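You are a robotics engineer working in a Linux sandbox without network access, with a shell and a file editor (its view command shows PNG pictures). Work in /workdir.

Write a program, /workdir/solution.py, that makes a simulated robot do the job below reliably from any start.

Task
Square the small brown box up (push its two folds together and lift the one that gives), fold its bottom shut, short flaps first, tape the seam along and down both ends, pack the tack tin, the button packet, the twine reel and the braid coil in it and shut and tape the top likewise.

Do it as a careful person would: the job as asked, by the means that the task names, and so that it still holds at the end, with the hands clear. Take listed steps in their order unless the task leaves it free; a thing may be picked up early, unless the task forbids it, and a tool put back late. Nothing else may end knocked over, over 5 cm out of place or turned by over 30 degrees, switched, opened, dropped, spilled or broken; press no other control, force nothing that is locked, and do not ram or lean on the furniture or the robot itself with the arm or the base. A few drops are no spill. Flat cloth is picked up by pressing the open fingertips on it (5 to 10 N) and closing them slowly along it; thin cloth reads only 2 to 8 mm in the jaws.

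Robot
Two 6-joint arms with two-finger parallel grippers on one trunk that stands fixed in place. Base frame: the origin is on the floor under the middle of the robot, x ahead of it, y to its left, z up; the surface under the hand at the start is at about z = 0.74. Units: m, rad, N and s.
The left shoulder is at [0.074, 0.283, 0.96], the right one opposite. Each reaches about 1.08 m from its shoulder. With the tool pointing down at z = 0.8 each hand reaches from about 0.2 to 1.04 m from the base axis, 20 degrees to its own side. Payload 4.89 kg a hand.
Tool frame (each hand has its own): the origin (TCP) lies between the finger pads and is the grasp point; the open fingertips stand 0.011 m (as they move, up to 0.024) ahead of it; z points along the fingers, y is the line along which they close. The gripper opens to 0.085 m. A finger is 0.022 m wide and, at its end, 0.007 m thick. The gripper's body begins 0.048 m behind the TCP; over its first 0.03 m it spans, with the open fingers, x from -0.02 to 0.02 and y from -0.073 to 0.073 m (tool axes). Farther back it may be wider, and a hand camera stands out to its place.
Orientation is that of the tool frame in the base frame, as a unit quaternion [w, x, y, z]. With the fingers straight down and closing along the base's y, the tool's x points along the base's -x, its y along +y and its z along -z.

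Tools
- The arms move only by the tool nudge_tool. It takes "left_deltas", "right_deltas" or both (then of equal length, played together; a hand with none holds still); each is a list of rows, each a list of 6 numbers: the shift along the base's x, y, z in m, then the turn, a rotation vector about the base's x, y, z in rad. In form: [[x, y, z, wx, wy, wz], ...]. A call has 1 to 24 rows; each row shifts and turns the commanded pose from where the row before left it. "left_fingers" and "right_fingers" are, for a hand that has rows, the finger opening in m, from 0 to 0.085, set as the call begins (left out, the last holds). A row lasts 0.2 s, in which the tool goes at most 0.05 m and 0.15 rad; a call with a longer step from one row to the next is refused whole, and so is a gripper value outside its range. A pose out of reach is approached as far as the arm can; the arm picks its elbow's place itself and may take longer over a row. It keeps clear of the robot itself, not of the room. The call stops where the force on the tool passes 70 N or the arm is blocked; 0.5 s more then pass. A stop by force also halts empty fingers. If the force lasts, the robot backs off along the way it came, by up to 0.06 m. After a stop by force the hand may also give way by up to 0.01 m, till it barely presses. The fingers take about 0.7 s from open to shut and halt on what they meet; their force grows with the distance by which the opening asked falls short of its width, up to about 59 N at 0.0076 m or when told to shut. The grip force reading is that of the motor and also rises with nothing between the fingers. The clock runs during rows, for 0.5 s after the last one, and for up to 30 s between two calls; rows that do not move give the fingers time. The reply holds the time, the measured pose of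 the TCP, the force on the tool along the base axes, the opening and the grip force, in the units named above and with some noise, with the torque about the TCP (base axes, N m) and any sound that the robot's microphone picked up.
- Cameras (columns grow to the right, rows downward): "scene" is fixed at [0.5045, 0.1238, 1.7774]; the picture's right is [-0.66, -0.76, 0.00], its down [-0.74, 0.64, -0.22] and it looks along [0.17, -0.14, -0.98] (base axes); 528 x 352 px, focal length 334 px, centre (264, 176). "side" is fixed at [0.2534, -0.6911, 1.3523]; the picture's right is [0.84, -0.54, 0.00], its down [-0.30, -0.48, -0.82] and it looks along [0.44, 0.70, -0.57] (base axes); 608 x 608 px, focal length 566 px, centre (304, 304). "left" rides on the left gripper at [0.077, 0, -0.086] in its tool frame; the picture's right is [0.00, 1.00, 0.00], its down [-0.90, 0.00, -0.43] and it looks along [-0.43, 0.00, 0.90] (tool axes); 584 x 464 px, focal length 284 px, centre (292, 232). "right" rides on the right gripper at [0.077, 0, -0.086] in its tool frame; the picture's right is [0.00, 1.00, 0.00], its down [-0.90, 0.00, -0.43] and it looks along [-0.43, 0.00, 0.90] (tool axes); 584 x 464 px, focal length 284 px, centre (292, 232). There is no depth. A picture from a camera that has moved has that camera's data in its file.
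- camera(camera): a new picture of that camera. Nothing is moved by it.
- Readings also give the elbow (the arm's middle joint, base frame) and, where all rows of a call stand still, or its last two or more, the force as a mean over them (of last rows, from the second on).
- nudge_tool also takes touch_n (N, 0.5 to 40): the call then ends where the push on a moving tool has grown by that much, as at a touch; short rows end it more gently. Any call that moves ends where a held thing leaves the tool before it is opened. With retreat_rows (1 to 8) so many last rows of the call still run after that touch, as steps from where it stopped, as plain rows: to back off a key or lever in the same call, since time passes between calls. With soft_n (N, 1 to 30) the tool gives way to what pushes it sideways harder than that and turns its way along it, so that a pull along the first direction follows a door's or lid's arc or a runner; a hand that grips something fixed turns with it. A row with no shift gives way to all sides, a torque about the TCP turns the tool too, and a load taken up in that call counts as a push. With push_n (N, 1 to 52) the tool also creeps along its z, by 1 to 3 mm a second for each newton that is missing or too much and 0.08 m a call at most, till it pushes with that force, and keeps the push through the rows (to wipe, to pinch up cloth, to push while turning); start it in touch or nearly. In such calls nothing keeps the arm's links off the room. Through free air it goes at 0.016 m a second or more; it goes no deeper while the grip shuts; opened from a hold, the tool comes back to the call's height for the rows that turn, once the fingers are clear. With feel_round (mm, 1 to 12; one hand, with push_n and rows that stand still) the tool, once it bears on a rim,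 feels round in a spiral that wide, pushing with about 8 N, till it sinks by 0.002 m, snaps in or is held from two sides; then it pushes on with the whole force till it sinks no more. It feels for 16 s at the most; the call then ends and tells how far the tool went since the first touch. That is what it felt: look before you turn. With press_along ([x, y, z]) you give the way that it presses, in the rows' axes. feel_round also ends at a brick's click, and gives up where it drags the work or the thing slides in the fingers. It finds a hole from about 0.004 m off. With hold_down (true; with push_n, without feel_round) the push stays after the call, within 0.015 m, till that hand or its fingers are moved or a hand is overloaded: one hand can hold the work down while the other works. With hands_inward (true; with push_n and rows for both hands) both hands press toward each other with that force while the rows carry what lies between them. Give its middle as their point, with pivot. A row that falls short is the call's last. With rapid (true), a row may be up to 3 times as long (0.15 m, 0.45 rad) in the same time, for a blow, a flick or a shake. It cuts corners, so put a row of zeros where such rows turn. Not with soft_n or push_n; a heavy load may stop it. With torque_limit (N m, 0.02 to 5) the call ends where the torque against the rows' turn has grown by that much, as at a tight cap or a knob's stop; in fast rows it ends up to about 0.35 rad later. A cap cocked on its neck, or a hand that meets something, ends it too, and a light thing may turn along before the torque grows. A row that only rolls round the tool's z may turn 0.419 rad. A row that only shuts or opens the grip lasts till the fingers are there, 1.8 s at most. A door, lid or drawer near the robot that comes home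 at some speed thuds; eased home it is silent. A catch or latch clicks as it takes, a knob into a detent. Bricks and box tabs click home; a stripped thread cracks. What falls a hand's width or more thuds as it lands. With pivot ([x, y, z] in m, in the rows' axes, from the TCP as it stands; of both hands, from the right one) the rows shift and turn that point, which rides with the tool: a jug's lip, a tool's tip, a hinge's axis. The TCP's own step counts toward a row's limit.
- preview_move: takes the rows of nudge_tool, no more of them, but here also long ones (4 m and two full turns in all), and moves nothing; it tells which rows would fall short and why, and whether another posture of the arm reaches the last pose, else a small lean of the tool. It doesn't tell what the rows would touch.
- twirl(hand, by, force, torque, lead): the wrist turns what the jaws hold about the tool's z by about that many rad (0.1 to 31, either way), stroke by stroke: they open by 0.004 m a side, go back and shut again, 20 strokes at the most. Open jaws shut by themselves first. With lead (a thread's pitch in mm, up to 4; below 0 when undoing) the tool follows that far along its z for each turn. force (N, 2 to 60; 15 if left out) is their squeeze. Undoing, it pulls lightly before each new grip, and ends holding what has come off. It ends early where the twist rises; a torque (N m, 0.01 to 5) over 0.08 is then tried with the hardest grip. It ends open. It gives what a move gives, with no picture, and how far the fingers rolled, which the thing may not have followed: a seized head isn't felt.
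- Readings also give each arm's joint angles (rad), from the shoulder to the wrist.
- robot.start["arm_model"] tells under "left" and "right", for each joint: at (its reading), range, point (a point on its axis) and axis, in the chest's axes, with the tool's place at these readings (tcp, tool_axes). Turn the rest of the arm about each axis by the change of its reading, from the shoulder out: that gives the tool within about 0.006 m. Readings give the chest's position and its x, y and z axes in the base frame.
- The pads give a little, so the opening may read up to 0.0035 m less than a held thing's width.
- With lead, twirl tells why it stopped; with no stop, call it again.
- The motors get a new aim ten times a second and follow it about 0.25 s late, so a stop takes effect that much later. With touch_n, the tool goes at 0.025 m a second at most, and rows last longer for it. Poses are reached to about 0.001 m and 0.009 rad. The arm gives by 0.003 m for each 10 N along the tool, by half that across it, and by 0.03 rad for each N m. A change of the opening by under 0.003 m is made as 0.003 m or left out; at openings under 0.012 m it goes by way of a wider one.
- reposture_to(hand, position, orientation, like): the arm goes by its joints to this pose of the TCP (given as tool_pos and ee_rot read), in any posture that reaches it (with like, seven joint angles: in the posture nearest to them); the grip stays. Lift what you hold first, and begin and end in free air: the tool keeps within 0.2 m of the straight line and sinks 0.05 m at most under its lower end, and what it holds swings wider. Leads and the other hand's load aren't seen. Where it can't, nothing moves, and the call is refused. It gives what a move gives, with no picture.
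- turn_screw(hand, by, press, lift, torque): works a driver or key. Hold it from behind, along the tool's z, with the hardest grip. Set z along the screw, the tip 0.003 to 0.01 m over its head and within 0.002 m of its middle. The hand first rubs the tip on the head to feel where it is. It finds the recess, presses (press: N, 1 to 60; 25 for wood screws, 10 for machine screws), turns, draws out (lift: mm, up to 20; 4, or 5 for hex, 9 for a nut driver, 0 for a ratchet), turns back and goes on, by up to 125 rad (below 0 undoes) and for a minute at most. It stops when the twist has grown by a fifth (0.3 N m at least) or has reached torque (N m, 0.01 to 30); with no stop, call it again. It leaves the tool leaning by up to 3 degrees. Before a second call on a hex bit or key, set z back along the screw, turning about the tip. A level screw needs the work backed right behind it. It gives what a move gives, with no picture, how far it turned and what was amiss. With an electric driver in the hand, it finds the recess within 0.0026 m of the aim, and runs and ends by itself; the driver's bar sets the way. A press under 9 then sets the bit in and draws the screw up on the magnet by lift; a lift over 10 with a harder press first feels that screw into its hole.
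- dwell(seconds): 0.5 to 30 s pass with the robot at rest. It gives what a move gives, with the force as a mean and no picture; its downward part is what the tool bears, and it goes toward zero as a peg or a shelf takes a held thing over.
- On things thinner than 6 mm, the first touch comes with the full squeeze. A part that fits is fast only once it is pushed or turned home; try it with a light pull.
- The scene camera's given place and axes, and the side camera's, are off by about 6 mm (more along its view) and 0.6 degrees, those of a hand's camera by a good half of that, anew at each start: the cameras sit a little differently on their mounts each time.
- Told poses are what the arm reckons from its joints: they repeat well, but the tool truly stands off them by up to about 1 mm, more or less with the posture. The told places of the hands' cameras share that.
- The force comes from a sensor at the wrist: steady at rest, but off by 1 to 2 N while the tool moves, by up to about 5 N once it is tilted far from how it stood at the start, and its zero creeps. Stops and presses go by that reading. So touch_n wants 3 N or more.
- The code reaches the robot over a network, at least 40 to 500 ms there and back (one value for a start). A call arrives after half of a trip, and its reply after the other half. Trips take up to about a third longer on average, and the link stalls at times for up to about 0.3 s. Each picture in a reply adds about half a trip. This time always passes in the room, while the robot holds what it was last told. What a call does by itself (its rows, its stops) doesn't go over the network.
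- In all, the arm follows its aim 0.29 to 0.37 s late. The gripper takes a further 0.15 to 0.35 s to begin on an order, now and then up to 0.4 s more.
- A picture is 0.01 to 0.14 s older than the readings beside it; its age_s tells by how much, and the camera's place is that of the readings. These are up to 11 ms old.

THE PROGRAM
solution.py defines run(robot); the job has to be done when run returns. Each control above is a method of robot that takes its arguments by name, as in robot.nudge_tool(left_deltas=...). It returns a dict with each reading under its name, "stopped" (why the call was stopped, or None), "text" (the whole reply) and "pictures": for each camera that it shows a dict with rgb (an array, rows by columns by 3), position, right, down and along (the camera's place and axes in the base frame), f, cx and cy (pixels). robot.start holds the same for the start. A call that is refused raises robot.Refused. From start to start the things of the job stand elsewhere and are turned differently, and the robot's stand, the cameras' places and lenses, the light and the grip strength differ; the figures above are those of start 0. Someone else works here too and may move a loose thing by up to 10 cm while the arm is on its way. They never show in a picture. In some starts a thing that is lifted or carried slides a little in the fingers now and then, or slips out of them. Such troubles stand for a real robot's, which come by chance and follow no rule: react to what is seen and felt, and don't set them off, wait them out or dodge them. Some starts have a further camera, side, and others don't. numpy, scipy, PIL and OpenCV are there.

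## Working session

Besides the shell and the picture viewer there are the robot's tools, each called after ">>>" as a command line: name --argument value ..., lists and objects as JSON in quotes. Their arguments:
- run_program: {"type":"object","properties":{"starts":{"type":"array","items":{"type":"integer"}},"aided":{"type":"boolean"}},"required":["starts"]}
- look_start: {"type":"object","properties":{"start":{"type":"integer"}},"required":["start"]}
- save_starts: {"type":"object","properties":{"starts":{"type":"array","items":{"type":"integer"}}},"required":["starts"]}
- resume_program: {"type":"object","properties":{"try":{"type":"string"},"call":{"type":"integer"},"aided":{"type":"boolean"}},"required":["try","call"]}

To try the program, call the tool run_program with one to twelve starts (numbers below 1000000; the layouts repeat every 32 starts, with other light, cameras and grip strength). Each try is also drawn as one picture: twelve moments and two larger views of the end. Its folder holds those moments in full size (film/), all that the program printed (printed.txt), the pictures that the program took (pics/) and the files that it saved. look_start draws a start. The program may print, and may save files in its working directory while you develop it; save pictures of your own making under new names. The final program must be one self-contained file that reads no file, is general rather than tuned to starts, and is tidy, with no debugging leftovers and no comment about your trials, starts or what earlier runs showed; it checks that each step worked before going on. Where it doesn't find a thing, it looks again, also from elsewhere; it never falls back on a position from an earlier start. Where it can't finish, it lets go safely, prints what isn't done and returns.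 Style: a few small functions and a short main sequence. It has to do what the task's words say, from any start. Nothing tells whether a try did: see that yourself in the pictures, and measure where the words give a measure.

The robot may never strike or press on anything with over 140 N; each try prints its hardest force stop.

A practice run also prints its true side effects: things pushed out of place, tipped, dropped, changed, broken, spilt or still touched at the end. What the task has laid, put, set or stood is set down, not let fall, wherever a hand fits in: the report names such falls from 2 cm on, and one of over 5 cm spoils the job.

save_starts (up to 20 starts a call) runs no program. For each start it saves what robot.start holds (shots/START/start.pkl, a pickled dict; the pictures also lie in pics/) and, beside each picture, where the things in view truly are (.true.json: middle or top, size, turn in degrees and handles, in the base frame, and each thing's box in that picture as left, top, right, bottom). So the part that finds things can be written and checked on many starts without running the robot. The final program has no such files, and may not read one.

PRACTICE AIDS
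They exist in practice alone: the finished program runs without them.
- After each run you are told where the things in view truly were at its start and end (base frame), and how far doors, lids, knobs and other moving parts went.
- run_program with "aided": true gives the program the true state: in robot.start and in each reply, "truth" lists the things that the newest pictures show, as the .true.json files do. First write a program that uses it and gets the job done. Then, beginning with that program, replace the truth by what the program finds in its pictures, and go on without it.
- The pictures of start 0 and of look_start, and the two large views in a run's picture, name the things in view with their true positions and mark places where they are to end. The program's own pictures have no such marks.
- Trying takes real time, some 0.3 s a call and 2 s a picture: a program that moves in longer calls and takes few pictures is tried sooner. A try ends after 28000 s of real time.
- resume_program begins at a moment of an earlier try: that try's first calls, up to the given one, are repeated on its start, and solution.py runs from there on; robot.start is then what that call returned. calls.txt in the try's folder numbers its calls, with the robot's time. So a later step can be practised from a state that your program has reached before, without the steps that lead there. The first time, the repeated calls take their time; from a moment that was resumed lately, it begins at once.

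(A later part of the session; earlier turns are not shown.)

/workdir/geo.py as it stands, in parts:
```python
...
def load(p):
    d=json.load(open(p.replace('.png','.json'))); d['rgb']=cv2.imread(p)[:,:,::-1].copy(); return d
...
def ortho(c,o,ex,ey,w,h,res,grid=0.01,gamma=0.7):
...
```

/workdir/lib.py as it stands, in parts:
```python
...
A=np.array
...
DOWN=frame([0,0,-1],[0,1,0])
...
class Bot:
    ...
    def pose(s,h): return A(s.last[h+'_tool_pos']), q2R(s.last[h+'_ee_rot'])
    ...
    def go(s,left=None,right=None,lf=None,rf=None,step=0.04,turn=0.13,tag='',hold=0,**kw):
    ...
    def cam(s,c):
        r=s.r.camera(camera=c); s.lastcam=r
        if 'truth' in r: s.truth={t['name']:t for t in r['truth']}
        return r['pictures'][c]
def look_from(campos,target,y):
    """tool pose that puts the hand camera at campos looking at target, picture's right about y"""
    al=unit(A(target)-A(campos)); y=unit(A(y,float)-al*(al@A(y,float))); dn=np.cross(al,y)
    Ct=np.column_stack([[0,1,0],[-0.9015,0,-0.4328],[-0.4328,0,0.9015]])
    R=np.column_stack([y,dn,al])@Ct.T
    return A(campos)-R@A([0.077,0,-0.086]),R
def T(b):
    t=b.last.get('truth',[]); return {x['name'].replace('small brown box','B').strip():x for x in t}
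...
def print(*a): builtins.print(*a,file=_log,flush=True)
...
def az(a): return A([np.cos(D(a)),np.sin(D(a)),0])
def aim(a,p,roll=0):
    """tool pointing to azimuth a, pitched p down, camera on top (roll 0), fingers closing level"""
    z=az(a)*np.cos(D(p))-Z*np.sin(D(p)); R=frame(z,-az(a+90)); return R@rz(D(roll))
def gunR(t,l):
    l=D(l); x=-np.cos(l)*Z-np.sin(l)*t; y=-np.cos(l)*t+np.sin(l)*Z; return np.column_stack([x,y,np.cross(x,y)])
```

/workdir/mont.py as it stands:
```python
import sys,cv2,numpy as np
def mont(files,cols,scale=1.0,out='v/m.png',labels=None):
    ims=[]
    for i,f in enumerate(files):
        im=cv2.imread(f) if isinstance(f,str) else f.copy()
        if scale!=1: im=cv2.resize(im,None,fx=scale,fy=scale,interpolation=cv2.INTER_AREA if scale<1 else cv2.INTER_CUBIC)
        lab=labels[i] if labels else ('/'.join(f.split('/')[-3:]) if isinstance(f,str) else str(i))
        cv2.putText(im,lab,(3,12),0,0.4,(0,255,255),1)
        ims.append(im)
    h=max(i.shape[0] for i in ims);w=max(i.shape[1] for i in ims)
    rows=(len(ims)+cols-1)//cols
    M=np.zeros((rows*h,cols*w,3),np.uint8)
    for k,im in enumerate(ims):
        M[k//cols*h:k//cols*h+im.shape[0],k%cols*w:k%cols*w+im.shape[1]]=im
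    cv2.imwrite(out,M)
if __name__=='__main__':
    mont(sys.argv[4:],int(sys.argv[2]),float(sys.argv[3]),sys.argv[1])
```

View /workdir/v/a.png

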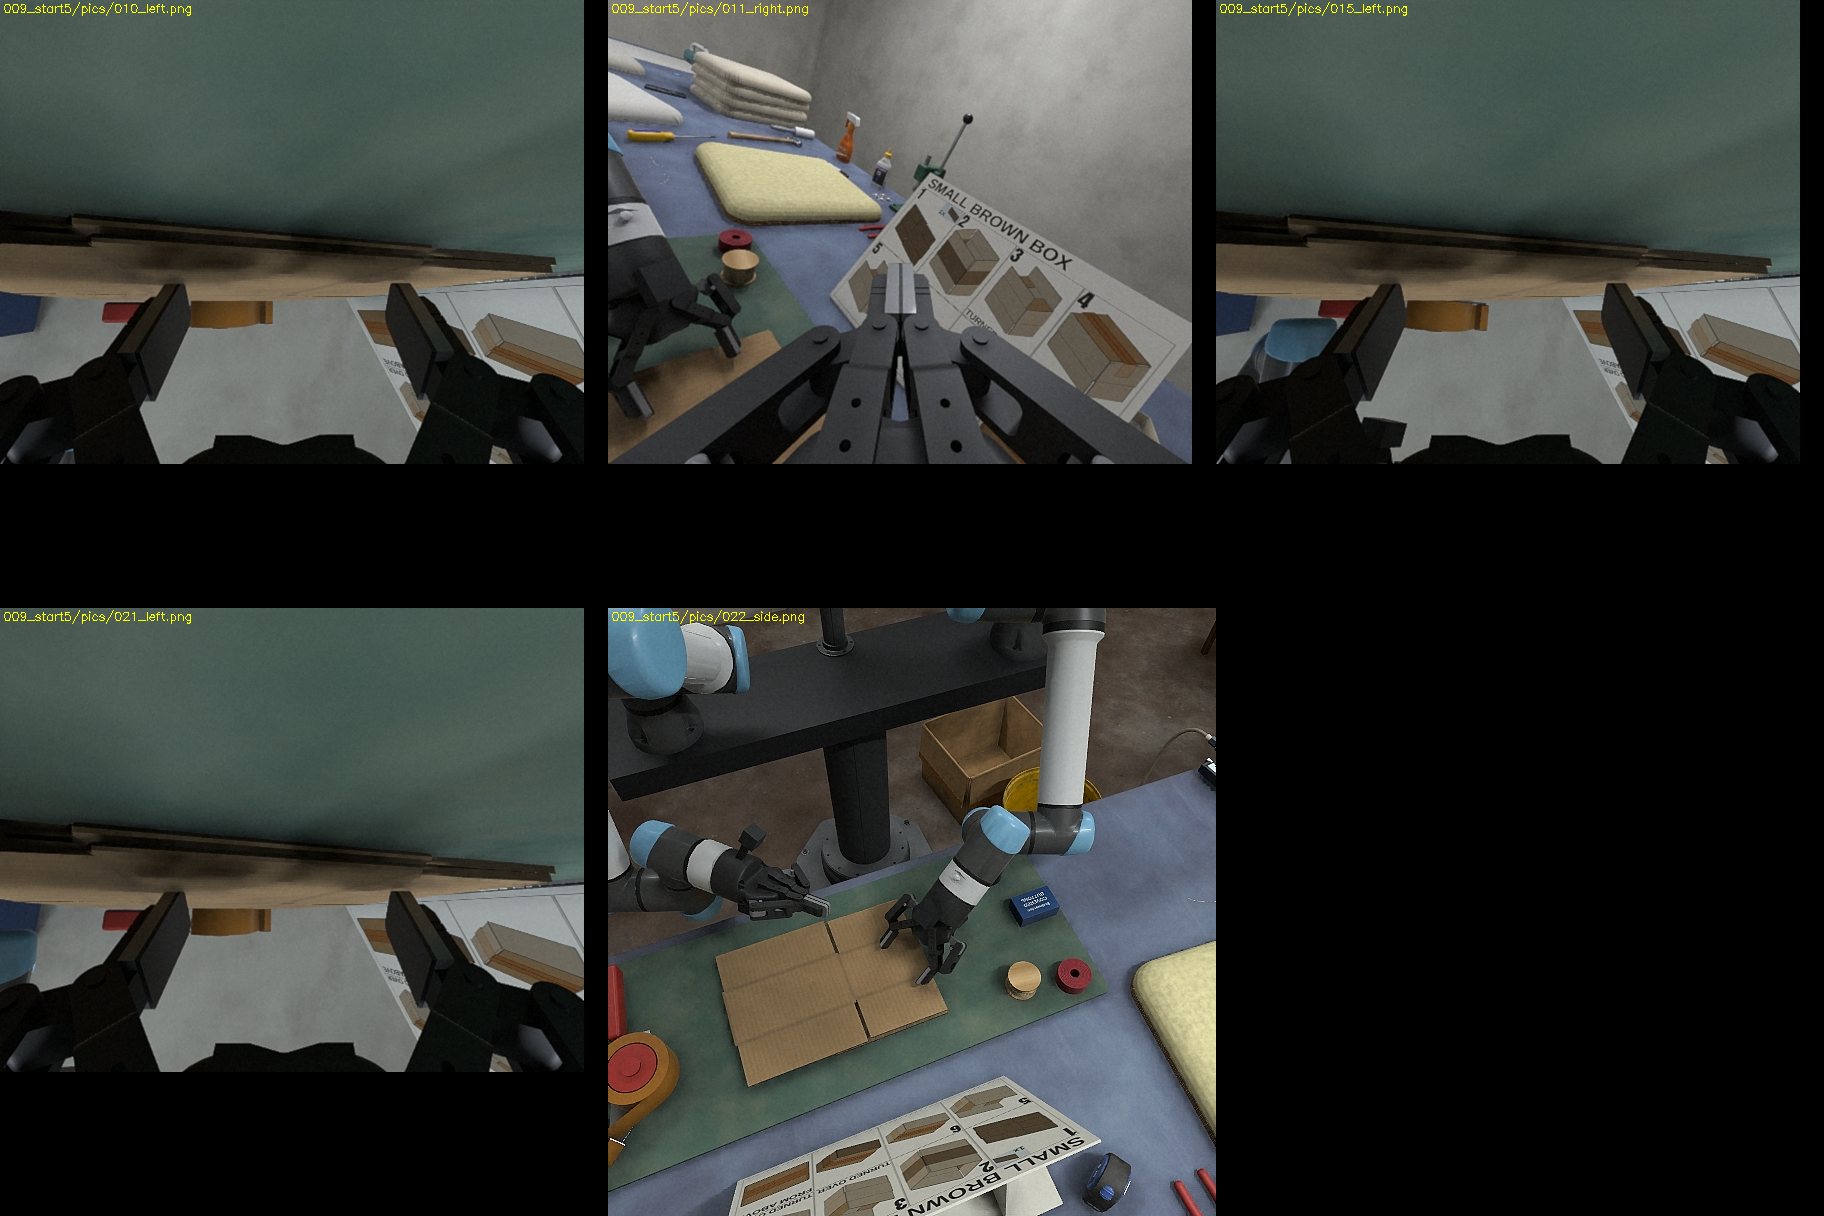

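```bash
cd /workdir; cat > solution.py <<'E'
import sys,os
sys.path.insert(0,'/workdir')
from lib import *
def gun(b):
    x=T(b).get('red tape gun'); print('   GUN',x and {k:v for k,v in x.items() if k in('centre','yaw','tilt','foot_top_z','handles')},'tq',b.last['right_wrist_torque'])
def run(robot):
    b=Bot(robot)
    G0=A([0.8695,-0.655,0.775]); gp=A([-0.178,0.033,0.003]); gR=DOWN
    def hand(p,R): return (p+R@gp,R@gR)
    p,R=hand(G0,np.eye(3))
    b.go(right=[(p+[0,0,0.1],R),(p,R)],rf=0.055,left=look_from([0.66,-0.25,0.93],[0.74,-0.62,0.82],[1,0,0]),hold=3); gun(b)
    b.go(rf=0.0,hold=3); gun(b)
    for h in (0.005,0.01,0.02,0.04,0.06,0.09,0.12):
        b.go(right=(p+[0,0,h],R),step=0.005,hold=3); gun(b)
        if h in(0.02,0.06,0.12): b.cam('left')
    b.last=robot.dwell(seconds=10); gun(b); b.cam('left')
E
```

```text
(no output)
```

>>> run_program --starts '[5]' --aided true

```text
start 5: the program ran to its end; ended at 34 s after 14 calls; force stops 0; side effects: trim gun is still touched; picture: runs/010_start5/film.png
truly, at the start (base frame, m): small brown box middle [0.725, -0.21, 0.748], turned -90.0 degrees; tack tin middle [0.617, 0.068, 0.761], turned 115.0 degrees; small brown box inside top [0.683, -0.21, 0.819], turned -90.0 degrees; button packet middle [0.72, 0.11, 0.761], turned -90.0 degrees; twine reel middle [0.845, 0.021, 0.765], turned 82.0 degrees; braid coil middle [0.867, 0.107, 0.758], turned -62.0 degrees; small brown box back wall middle [0.725, -0.35, 0.757], turned to 178.0 degrees (shut 90.0, open 0.0); small brown box back bottom flap middle [0.641, -0.35, 0.757], turned to 0.0 degrees (shut 90.0, open 0.0); small brown box back top flap middle [0.809, -0.35, 0.757], turned to 0.0 degrees (shut 90.0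, open 0.0); packing board middle [0.73, -0.28, 0.743], turned -90.0 degrees; red tape gun middle [0.728, -0.605, 0.775], turned 0.0 degrees; small brown box front bottom flap middle [0.641, -0.21, 0.748], turned to 0.0 degrees (shut 90.0, open 0.0); small brown box left wall middle [0.725, -0.18, 0.754], turned to 2.0 degrees (shut 90.0, open 0.0); small brown box left bottom flap middle [0.645, -0.18, 0.754], turned to 0.0 degrees (shut 90.0, open 0.0); small brown box front top flap middle [0.809, -0.21, 0.748], turned to 0.0 degrees (shut 90.0, open 0.0); small brown box left top flap middle [0.805, -0.18, 0.754], turned to 0.0 degrees (shut 90.0, open 0.0)
truly, at the end (base frame, m): tack tin middle [0.617, 0.068, 0.761], turned 115.0 degrees; small brown box inside top [0.683, -0.21, 0.819], turned -90.0 degrees; button packet middle [0.72, 0.11, 0.761], turned -90.0 degrees; twine reel middle [0.845, 0.021, 0.765], turned 82.0 degrees; braid coil middle [0.867, 0.107, 0.758], turned -62.0 degrees; red tape gun middle [0.728, -0.605, 0.895], turned 0.0 degrees; small brown box back bottom flap middle [0.641, -0.35, 0.757], turned to 0.0 degrees (shut 90.0, open 0.0); small brown box back wall middle [0.725, -0.35, 0.757], turned to 178.0 degrees (shut 90.0, open 0.0); small brown box right bottom flap middle [0.645, -0.38, 0.75], turned to -0.0 degrees (shut 90.0, open 0.0); small brown box right wall middle [0.725, -0.38, 0.75], turned to 2.0 degrees (shut 90.0, open 0.0); packing board middle [0.73, -0.28, 0.743], turned -90.0 degrees; small brown box back top flap middle [0.809, -0.35, 0.757], turned to 0.0 degrees (shut 90.0, open 0.0); small brown box right top flap middle [0.805, -0.38, 0.75], turned to -0.0 degrees (shut 90.0, open 0.0); small brown box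 front bottom flap middle [0.641, -0.21, 0.748], turned to 0.0 degrees (shut 90.0, open 0.0); small brown box left bottom flap middle [0.645, -0.18, 0.754], turned to 0.0 degrees (shut 90.0, open 0.0); small brown box left wall middle [0.725, -0.18, 0.754], turned to 2.0 degrees (shut 90.0, open 0.0)
truly, parts that move: small brown box back wall turns from 90 (shut) to 0 (open) degrees: 178 at the start, 178 to 178 on the way, 178 at the end; small brown box back bottom flap turns from 90 (shut) to 0 (open) degrees: 0 at the start, 0 to 0 on the way, 0 at the end; small brown box back top flap turns from 90 (shut) to 0 (open) degrees: 0 at the start, 0 to 0 on the way, 0 at the end; small brown box front bottom flap turns from 90 (shut) to 0 (open) degrees: 0 at the start, 0 to 0 on the way, 0 at the end; small brown box left wall turns from 90 (shut) to 0 (open) degrees: 2 at the start, 2 to 2 on the way, 2 at the end; small brown box left bottom flap turns from 90 (shut) to 0 (open) degrees: 0 at the start, 0 to 0 on the way, 0 at the end; small brown box front top flap turns from 90 (shut) to 0 (open) degrees: 0 at the start, 0 to 0 on the way, 0 at the end; small brown box left top flap turns from 90 (shut) to 0 (open) degrees: 0 at the start, 0 to 0 on the way, 0 at the end
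```

```bash
cd /workdir; d=$(ls -d runs/* | tail -1); cut -c1-200 $d/log.txt;  python3 mont.py v/a.png 2 1 $(ls $d/pics/*.png | tail -4)
```

```text
t=5.2  | l p=[ 0.682  -0.3625  0.9301] err=[-0.5  0.7  0.2]/0.003 F=[ 0.9 -1.2 -1.8] w=0.0852 g=0 | r p=[ 0.692  -0.6211  0.7776] err=[ 0.5  0.9 -0.4]/0.002 F=[ 0.2 -0.2  0.4] w=0.0552 g=0
   GUN {'centre': [0.728, -0.605, 0.775], 'yaw': 0.0, 'tilt': 0, 'foot_top_z': [0.746, 0.804], 'handles': [[0.635, -0.622, 0.775]]} tq [0.05, 0.02, 0.01]
t=7.6  | r p=[ 0.6919 -0.6214  0.7776] err=[ 0.4  0.6 -0.4]/0.003 F=[-0.7  0.  -0.2] w=0.0220 g=47
   GUN {'centre': [0.728, -0.604, 0.775], 'yaw': 0.0, 'tilt': 0, 'foot_top_z': [0.746, 0.804], 'handles': [[0.635, -0.621, 0.775]]} tq [-0.15, -0.27, 0.02]
t=9.3  | r p=[ 0.6927 -0.6219  0.7812] err=[ 1.2  0.1 -1.8]/0.007 F=[-0.1 -0.6 -4.6] w=0.0220 g=47
   GUN {'centre': [0.729, -0.605, 0.778], 'yaw': 0.0, 'tilt': 0, 'foot_top_z': [0.748, 0.808], 'handles': [[0.635, -0.622, 0.779]]} tq [0.01, 0.24, 0.0]
t=11.1  | r p=[ 0.6922 -0.6222  0.7872] err=[ 0.7 -0.2 -0.8]/0.002 F=[-0.6 -0.1 -4.3] w=0.0220 g=47
   GUN {'centre': [0.729, -0.605, 0.785], 'yaw': 0.0, 'tilt': 0, 'foot_top_z': [0.756, 0.815], 'handles': [[0.635, -0.622, 0.785]]} tq [-0.06, 0.17, 0.0]
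t=13.1  | r p=[ 0.692  -0.622   0.7967] err=[ 0.5  0.  -1.3]/0.002 F=[-0.6 -0.4 -5. ] w=0.0220 g=47
   GUN {'centre': [0.728, -0.605, 0.794], 'yaw': 0.0, 'tilt': 0, 'foot_top_z': [0.765, 0.824], 'handles': [[0.635, -0.622, 0.794]]} tq [-0.01, 0.16, -0.01]
t=15.6  | r p=[ 0.6926 -0.6221  0.8172] err=[ 1.1 -0.1 -0.8]/0.002 F=[ 0.9 -0.5 -5.3] w=0.0220 g=47
   GUN {'centre': [0.729, -0.605, 0.815], 'yaw': 0.0, 'tilt': 0, 'foot_top_z': [0.785, 0.844], 'handles': [[0.635, -0.622, 0.815]]} tq [0.01, 0.39, -0.02]
t=17.9  | r p=[ 0.6918 -0.6222  0.8367] err=[ 0.3 -0.2 -1.3]/0.002 F=[-0.3 -0.9 -4.4] w=0.0220 g=47
   GUN {'centre': [0.728, -0.605, 0.834], 'yaw': 0.0, 'tilt': 0, 'foot_top_z': [0.805, 0.864], 'handles': [[0.635, -0.622, 0.834]]} tq [0.05, 0.2, 0.0]
t=20.7  | r p=[ 0.6922 -0.6218  0.867 ] err=[ 0.7  0.2 -1. ]/0.002 F=[-0.5  0.5 -4.8] w=0.0220 g=47
   GUN {'centre': [0.729, -0.604, 0.865], 'yaw': 0.0, 'tilt': 0, 'foot_top_z': [0.835, 0.894], 'handles': [[0.635, -0.621, 0.864]]} tq [-0.14, 0.17, -0.01]
t=23.4  | r p=[ 0.6916 -0.6221  0.8971] err=[ 0.1 -0.1 -0.9]/0.002 F=[ 0.3  0.3 -4.2] w=0.0220 g=47
   GUN {'centre': [0.728, -0.605, 0.895], 'yaw': 0.0, 'tilt': 0, 'foot_top_z': [0.866, 0.924], 'handles': [[0.635, -0.622, 0.895]]} tq [-0.11, 0.31, -0.02]
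   GUN {'centre': [0.728, -0.605, 0.895], 'yaw': 0.0, 'tilt': 0, 'foot_top_z': [0.865, 0.924], 'handles': [[0.634, -0.622, 0.895]]} tq [-0.09, 0.31, -0.01]
```

View /workdir/v/a.png

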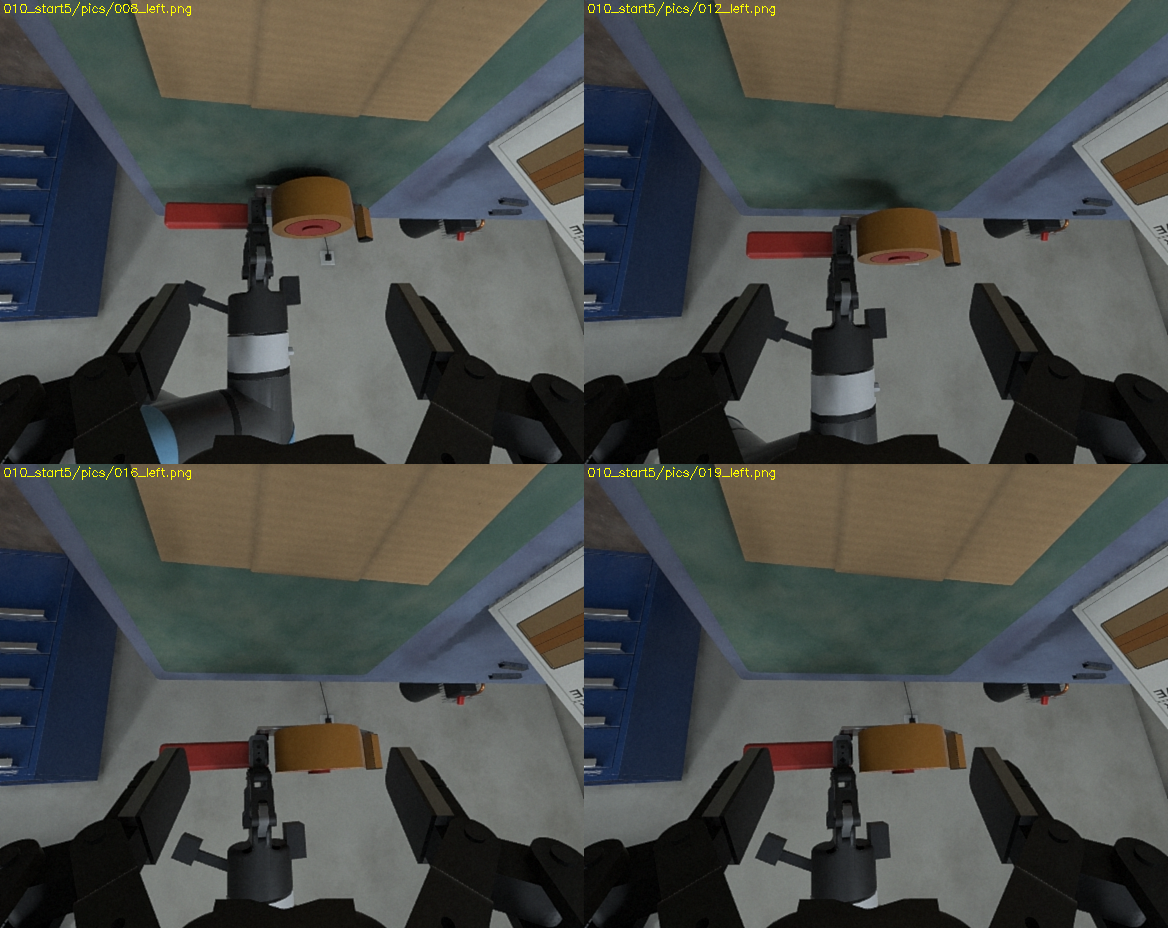

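```bash
cd /workdir; cat >> lib.py <<'E'
def gun(b):
    x=T(b).get('red tape gun'); print('   GUN',x and {k:v for k,v in x.items() if k in('centre','yaw','tilt','foot_top_z','handles')},'tq',b.last['right_wrist_torque'])
E
cat > solution.py <<'E'
import sys,os
sys.path.insert(0,'/workdir')
from lib import *
def run(robot):
    b=Bot(robot)
    gp=A([-0.178,0.033,0.003]); gR=DOWN
    def hand(p,R): return (p+R@gp,R@gR)
    t=az(45+90); s=A([0.78,-0.38,0.759+0.012])
    RL=aim(-100,50,180)
    b.go(left=(A([0.74,-0.15,0.86]),RL),lf=0.085)
    b.go(right=(b.pose('right')[0]+[0,0,0.1],None),step=0.02)
    b.go(right=[hand(s+[0,0,0.08],gunR(t,30))],hold=3,step=0.02,turn=0.08); print(b.last['right_wrist_torque'],b.last['right_joint angles'],b.last['left_joint angles'])
    b.go(left=(A([0.74,-0.15,0.76]),RL),touch_n=15,step=0.005)
    b.go(left=(b.pose('left')[0]-[0,0,0.006],RL),hold=2); gun(b)
    b.cam('left')
    b.go(right=hand(s+[0,0,-0.01],gunR(t,30)),touch_n=4,step=0.005); print(b.last['text'])
    p,R=b.pose('right'); Rg=R@gR.T; s=p-Rg@gp; print('roller',s)
    s=s-[0,0,0.003]
    b.go(right=hand(s,gunR(t,30)),hold=2); gun(b); b.cam('left')
    for d in (0.01,0.03,0.06,0.10):
        b.go(right=hand(s+d*t,gunR(t,30)),step=0.005,hold=2); gun(b)
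    b.cam('left'); b.cam('side'); print(b.last['text']); print([x['name'] for x in b.last['truth'] if 'box' not in x['name']])
E
```

```text
(no output)
```

>>> resume_program --try "runs/010_start5" --call 12 --aided true

```text
start 5: the program ran to its end; ended at 57 s after 16 calls; force stops 0; side effects: trim carton left is still touched; trim carton left top is still touched; trim gun is still touched; picture: runs/011_start5/film.png
truly, at the start (base frame, m): small brown box middle [0.725, -0.21, 0.748], turned -90.0 degrees; tack tin middle [0.617, 0.068, 0.761], turned 115.0 degrees; small brown box inside top [0.683, -0.21, 0.819], turned -90.0 degrees; button packet middle [0.72, 0.11, 0.761], turned -90.0 degrees; twine reel middle [0.845, 0.021, 0.765], turned 82.0 degrees; braid coil middle [0.867, 0.107, 0.758], turned -62.0 degrees; small brown box back wall middle [0.725, -0.35, 0.757], turned to 178.0 degrees (shut 90.0, open 0.0); small brown box back bottom flap middle [0.641, -0.35, 0.757], turned to 0.0 degrees (shut 90.0, open 0.0); small brown box back top flap middle [0.809, -0.35, 0.757], turned to 0.0 degrees (shut 90.0, open 0.0); packing board middle [0.73, -0.28, 0.743], turned -90.0 degrees; red tape gun middle [0.728, -0.605, 0.775], turned 0.0 degrees; small brown box front bottom flap middle [0.641, -0.21, 0.748], turned to 0.0 degrees (shut 90.0, open 0.0); small brown box left wall middle [0.725, -0.18, 0.754], turned to 2.0 degrees (shut 90.0, open 0.0); small brown box left bottom flap middle [0.645, -0.18, 0.754], turned to 0.0 degrees (shut 90.0, open 0.0); small brown box front top flap middle [0.809, -0.21, 0.748], turned to 0.0 degrees (shut 90.0, open 0.0); small brown box left top flap middle [0.805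, -0.18, 0.754], turned to 0.0 degrees (shut 90.0, open 0.0)
truly, at the end (base frame, m): small brown box middle [0.725, -0.21, 0.748], turned -90.0 degrees; tack tin middle [0.617, 0.068, 0.761], turned 115.0 degrees; small brown box inside top [0.683, -0.21, 0.819], turned -90.0 degrees; button packet middle [0.72, 0.11, 0.761], turned -90.0 degrees; twine reel middle [0.845, 0.021, 0.765], turned 82.0 degrees; braid coil middle [0.867, 0.107, 0.758], turned -62.0 degrees; small brown box left wall middle [0.725, -0.18, 0.754], turned to 2.0 degrees (shut 90.0, open 0.0); red tape gun middle [0.696, -0.291, 0.918], turned -35.0 degrees; small brown box left top flap middle [0.805, -0.18, 0.754], turned to 0.3 degrees (shut 90.0, open 0.0); small brown box front top flap middle [0.809, -0.21, 0.748], turned to 0.1 degrees (shut 90.0, open 0.0); small brown box left bottom flap middle [0.645, -0.18, 0.754], turned to 0.0 degrees (shut 90.0, open 0.0); small brown box front bottom flap middle [0.641, -0.21, 0.748], turned to 0.0 degrees (shut 90.0, open 0.0); packing board middle [0.73, -0.28, 0.743], turned -90.0 degrees; small brown box back wall middle [0.725, -0.35, 0.756], turned to 178.0 degrees (shut 90.0, open 0.0); small brown box back bottom flap middle [0.641, -0.35, 0.756], turned to 0.0 degrees (shut 90.0, open 0.0); small brown box back top flap middle [0.809, -0.35, 0.756], turned to 0.5 degrees (shut 90.0, open 0.0)
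truly, parts that move: small brown box back wall turns from 90 (shut) to 0 (open) degrees: 178 at the start, 178 to 178 on the way, 178 at the end; small brown box back bottom flap turns from 90 (shut) to 0 (open) degrees: 0 at the start, 0 to 0 on the way, 0 at the end; small brown box back top flap turns from 90 (shut) to 0 (open) degrees: 0 at the start, 0 to 0.5 on the way, 0.5 at the end; small brown box front bottom flap turns from 90 (shut) to 0 (open) degrees: 0 at the start, 0 to 0 on the way, 0 at the end; small brown box left wall turns from 90 (shut) to 0 (open) degrees: 2 at the start, 2 to 2 on the way, 2 at the end; small brown box left bottom flap turns from 90 (shut) to 0 (open) degrees: 0 at the start, 0 to 0 on the way, 0 at the end; small brown box front top flap turns from 90 (shut) to 0 (open) degrees: 0 at the start, 0 to 0.1 on the way, 0.1 at the end; small brown box left top flap turns from 90 (shut) to 0 (open) degrees: 0 at the start, 0 to 0.4 on the way, 0.3 at the end
```

```bash
cd /workdir; d=$(ls -d runs/* | tail -1); cut -c1-220 $d/log.txt | grep -v -E "^(left_|right_|chest|time_s)";  python3 mont.py v/a.png 2 1 $(ls $d/pics/*.png | tail -4)
```

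```text
t=25.6  | l p=[ 0.7398 -0.1499  0.8601] err=[-0.2  0.1  0.1]/0.006 F=[ 1.2 -1.1 -0.9] w=0.0852 g=0
t=27.4  | r p=[ 0.6931 -0.6217  0.997 ] err=[0.8 0.3 0.1]/0.000 F=[-0.3  0.7 -4.7] w=0.0220 g=47
t=35.3  | r p=[ 0.7363 -0.3409  1.0236] err=[ 1.1 -1.5  1.9]/0.007 F=[-2.   1.3 -6.4] w=0.0220 g=46
[0.47, -0.07, -0.27] [-0.445, 0.784, 0.0, 1.829, 4.196, 0.335, 2.627] [0.368, 0.988, 0.0, 1.018, 2.166, 0.887, -1.319]
t=40.4  | l p=[ 0.7407 -0.1498  0.7697] err=[0. 0. 0.]/0.000 F=[ 0.2 -1.   1.1] w=0.0852 g=0 STOP: stopped in row 20 (left hand): the force on the tool changed by as much as was asked; the commanded pose now lies on the 
t=41.7  | l p=[ 0.7407 -0.15    0.7692] err=[ 0.  -0.2  5.5]/0.006 F=[ 1.3 -2.7 12.1] w=0.0856 g=0
   GUN {'centre': [0.764, -0.36, 0.999], 'yaw': -34.0, 'tilt': 94, 'foot_top_z': [0.834, 1.165], 'handles': [[0.715, -0.323, 1.072]]} tq [0.5, -0.09, -0.2]
t=46.2  | r p=[ 0.7356 -0.3408  0.9427] err=[0. 0. 0.]/0.000 F=[-1.8  1.2 -4.4] w=0.0220 g=47 STOP: stopped in row 18 (right hand): the force on the tool changed by as much as was asked; the commanded pose now lies on th
right joints allow a turn about the tool's z of: [0.349, -5.585]
stopped in row 18 (right hand): the force on the tool changed by as much as was asked; the commanded pose now lies on the row's line, as far along as the tool got
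roller [ 0.7818 -0.3813  0.7724]
t=47.6  | r p=[ 0.7376 -0.3403  0.9415] err=[0.7 0.4 1.5]/0.013 F=[-1.8  0.6  0.3] w=0.0220 g=47
   GUN {'centre': [0.766, -0.36, 0.918], 'yaw': -35.0, 'tilt': 94, 'foot_top_z': [0.752, 1.083], 'handles': [[0.716, -0.322, 0.989]]} tq [0.16, -0.36, -0.21]
t=49.5  | r p=[ 0.73   -0.333   0.9411] err=[0.2 0.6 1.1]/0.020 F=[-0.8 -0.3  0. ] w=0.0220 g=47
   GUN {'centre': [0.759, -0.353, 0.918], 'yaw': -35.0, 'tilt': 94, 'foot_top_z': [0.752, 1.083], 'handles': [[0.708, -0.315, 0.989]]} tq [0.1, -0.54, -0.12]
t=51.5  | r p=[ 0.7164 -0.3197  0.9413] err=[ 0.7 -0.2  1.3]/0.018 F=[-0.5  0.2  1.6] w=0.0220 g=47
   GUN {'centre': [0.745, -0.34, 0.918], 'yaw': -35.0, 'tilt': 94, 'foot_top_z': [0.752, 1.083], 'handles': [[0.695, -0.302, 0.989]]} tq [0.0, -0.61, -0.15]
t=54.1  | r p=[ 0.6954 -0.2984  0.9418] err=[ 0.9 -0.1  1.8]/0.016 F=[-1.1  0.5  1.7] w=0.0220 g=46
   GUN {'centre': [0.724, -0.318, 0.918], 'yaw': -35.0, 'tilt': 94, 'foot_top_z': [0.753, 1.083], 'handles': [[0.673, -0.28, 0.989]]} tq [-0.03, -0.51, -0.25]
t=57.0  | r p=[ 0.6676 -0.2707  0.9417] err=[ 1.4 -0.7  1.7]/0.017 F=[-0.6  0.6  1.2] w=0.0220 g=47
   GUN {'centre': [0.696, -0.291, 0.918], 'yaw': -35.0, 'tilt': 94, 'foot_top_z': [0.753, 1.083], 'handles': [[0.646, -0.252, 0.989]]} tq [0.02, -0.56, -0.2]
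right joints allow a turn about the tool's z of: [0.349, -5.585]
['tack tin', 'button packet', 'twine reel', 'braid coil', 'red tape gun', 'packing board']
```

View /workdir/v/a.png

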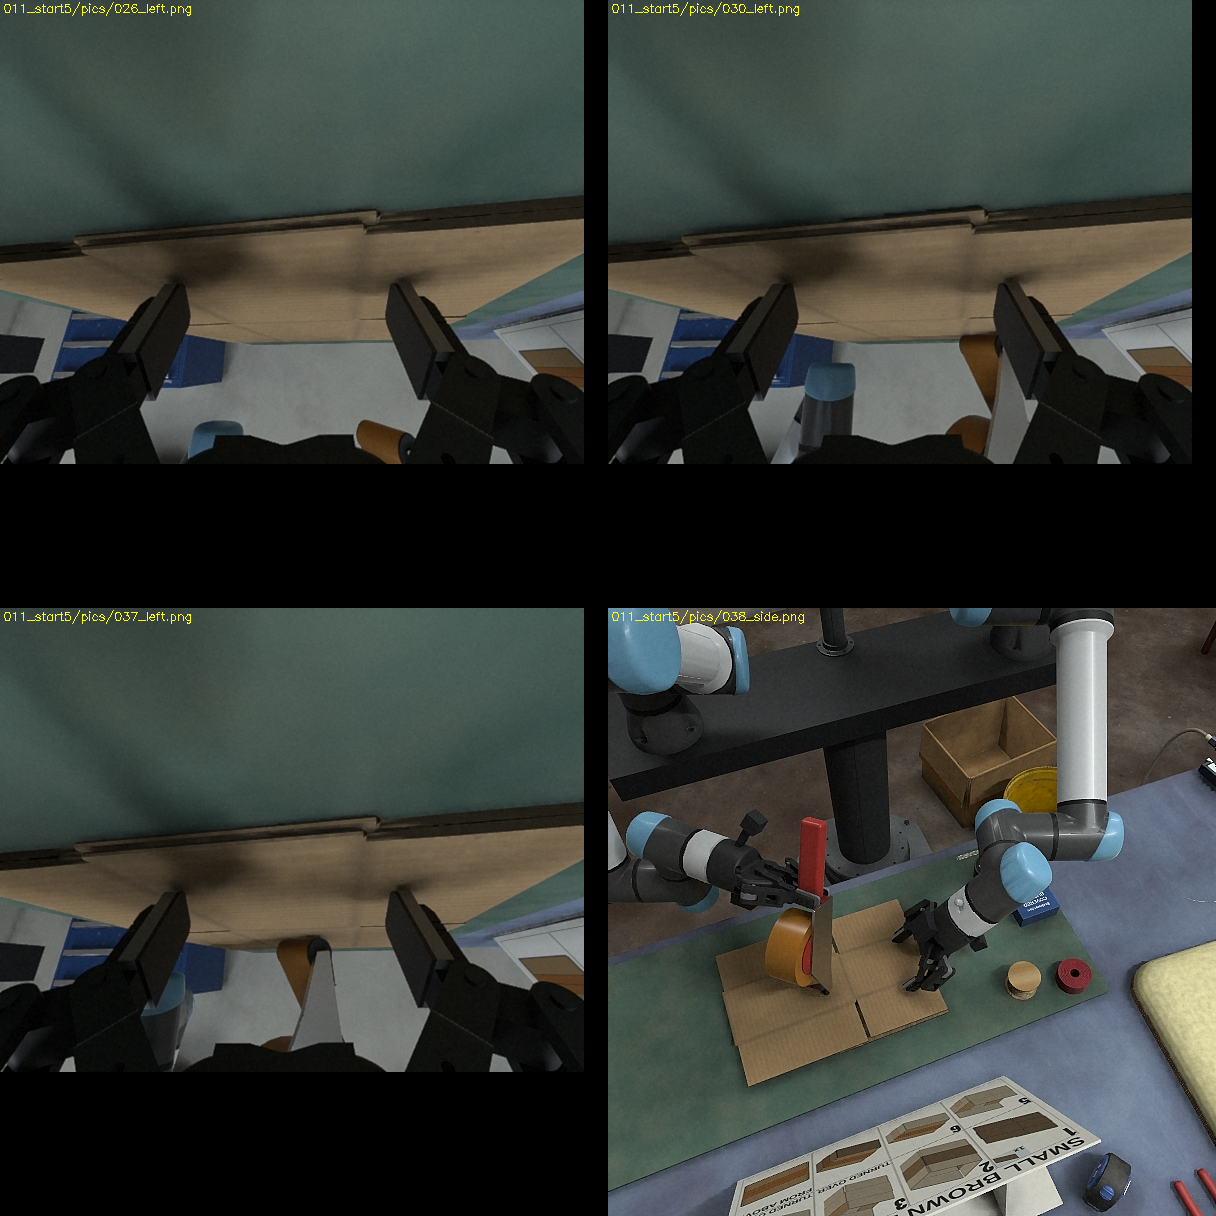

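```bash
cd /workdir; python3 - <<'E'
import cv2,numpy as np
def g(im,ga=0.7): return (255*(im/255.)**ga).astype(np.uint8)
p='runs/011_start5/pics/'
a=cv2.resize(cv2.imread(p+'038_side.png')[280:480,100:300],None,fx=4,fy=4,interpolation=cv2.INTER_CUBIC)
b=cv2.resize(cv2.imread(p+'037_left.png')[270:450,230:410],(800,800),interpolation=cv2.INTER_CUBIC)
cv2.imwrite('v/a.png',g(np.hstack([a,b])))
from geo import *
c=load('runs/010_start5/pics/008_left.png')
im=ortho(c,[0.572,-0.6221,0.8172+0.25],[1,0,0],[0,0,-1],0.24,0.30,0.0004)
cv2.imwrite('v/b.png',im)
E
```

```text
(no output)
```

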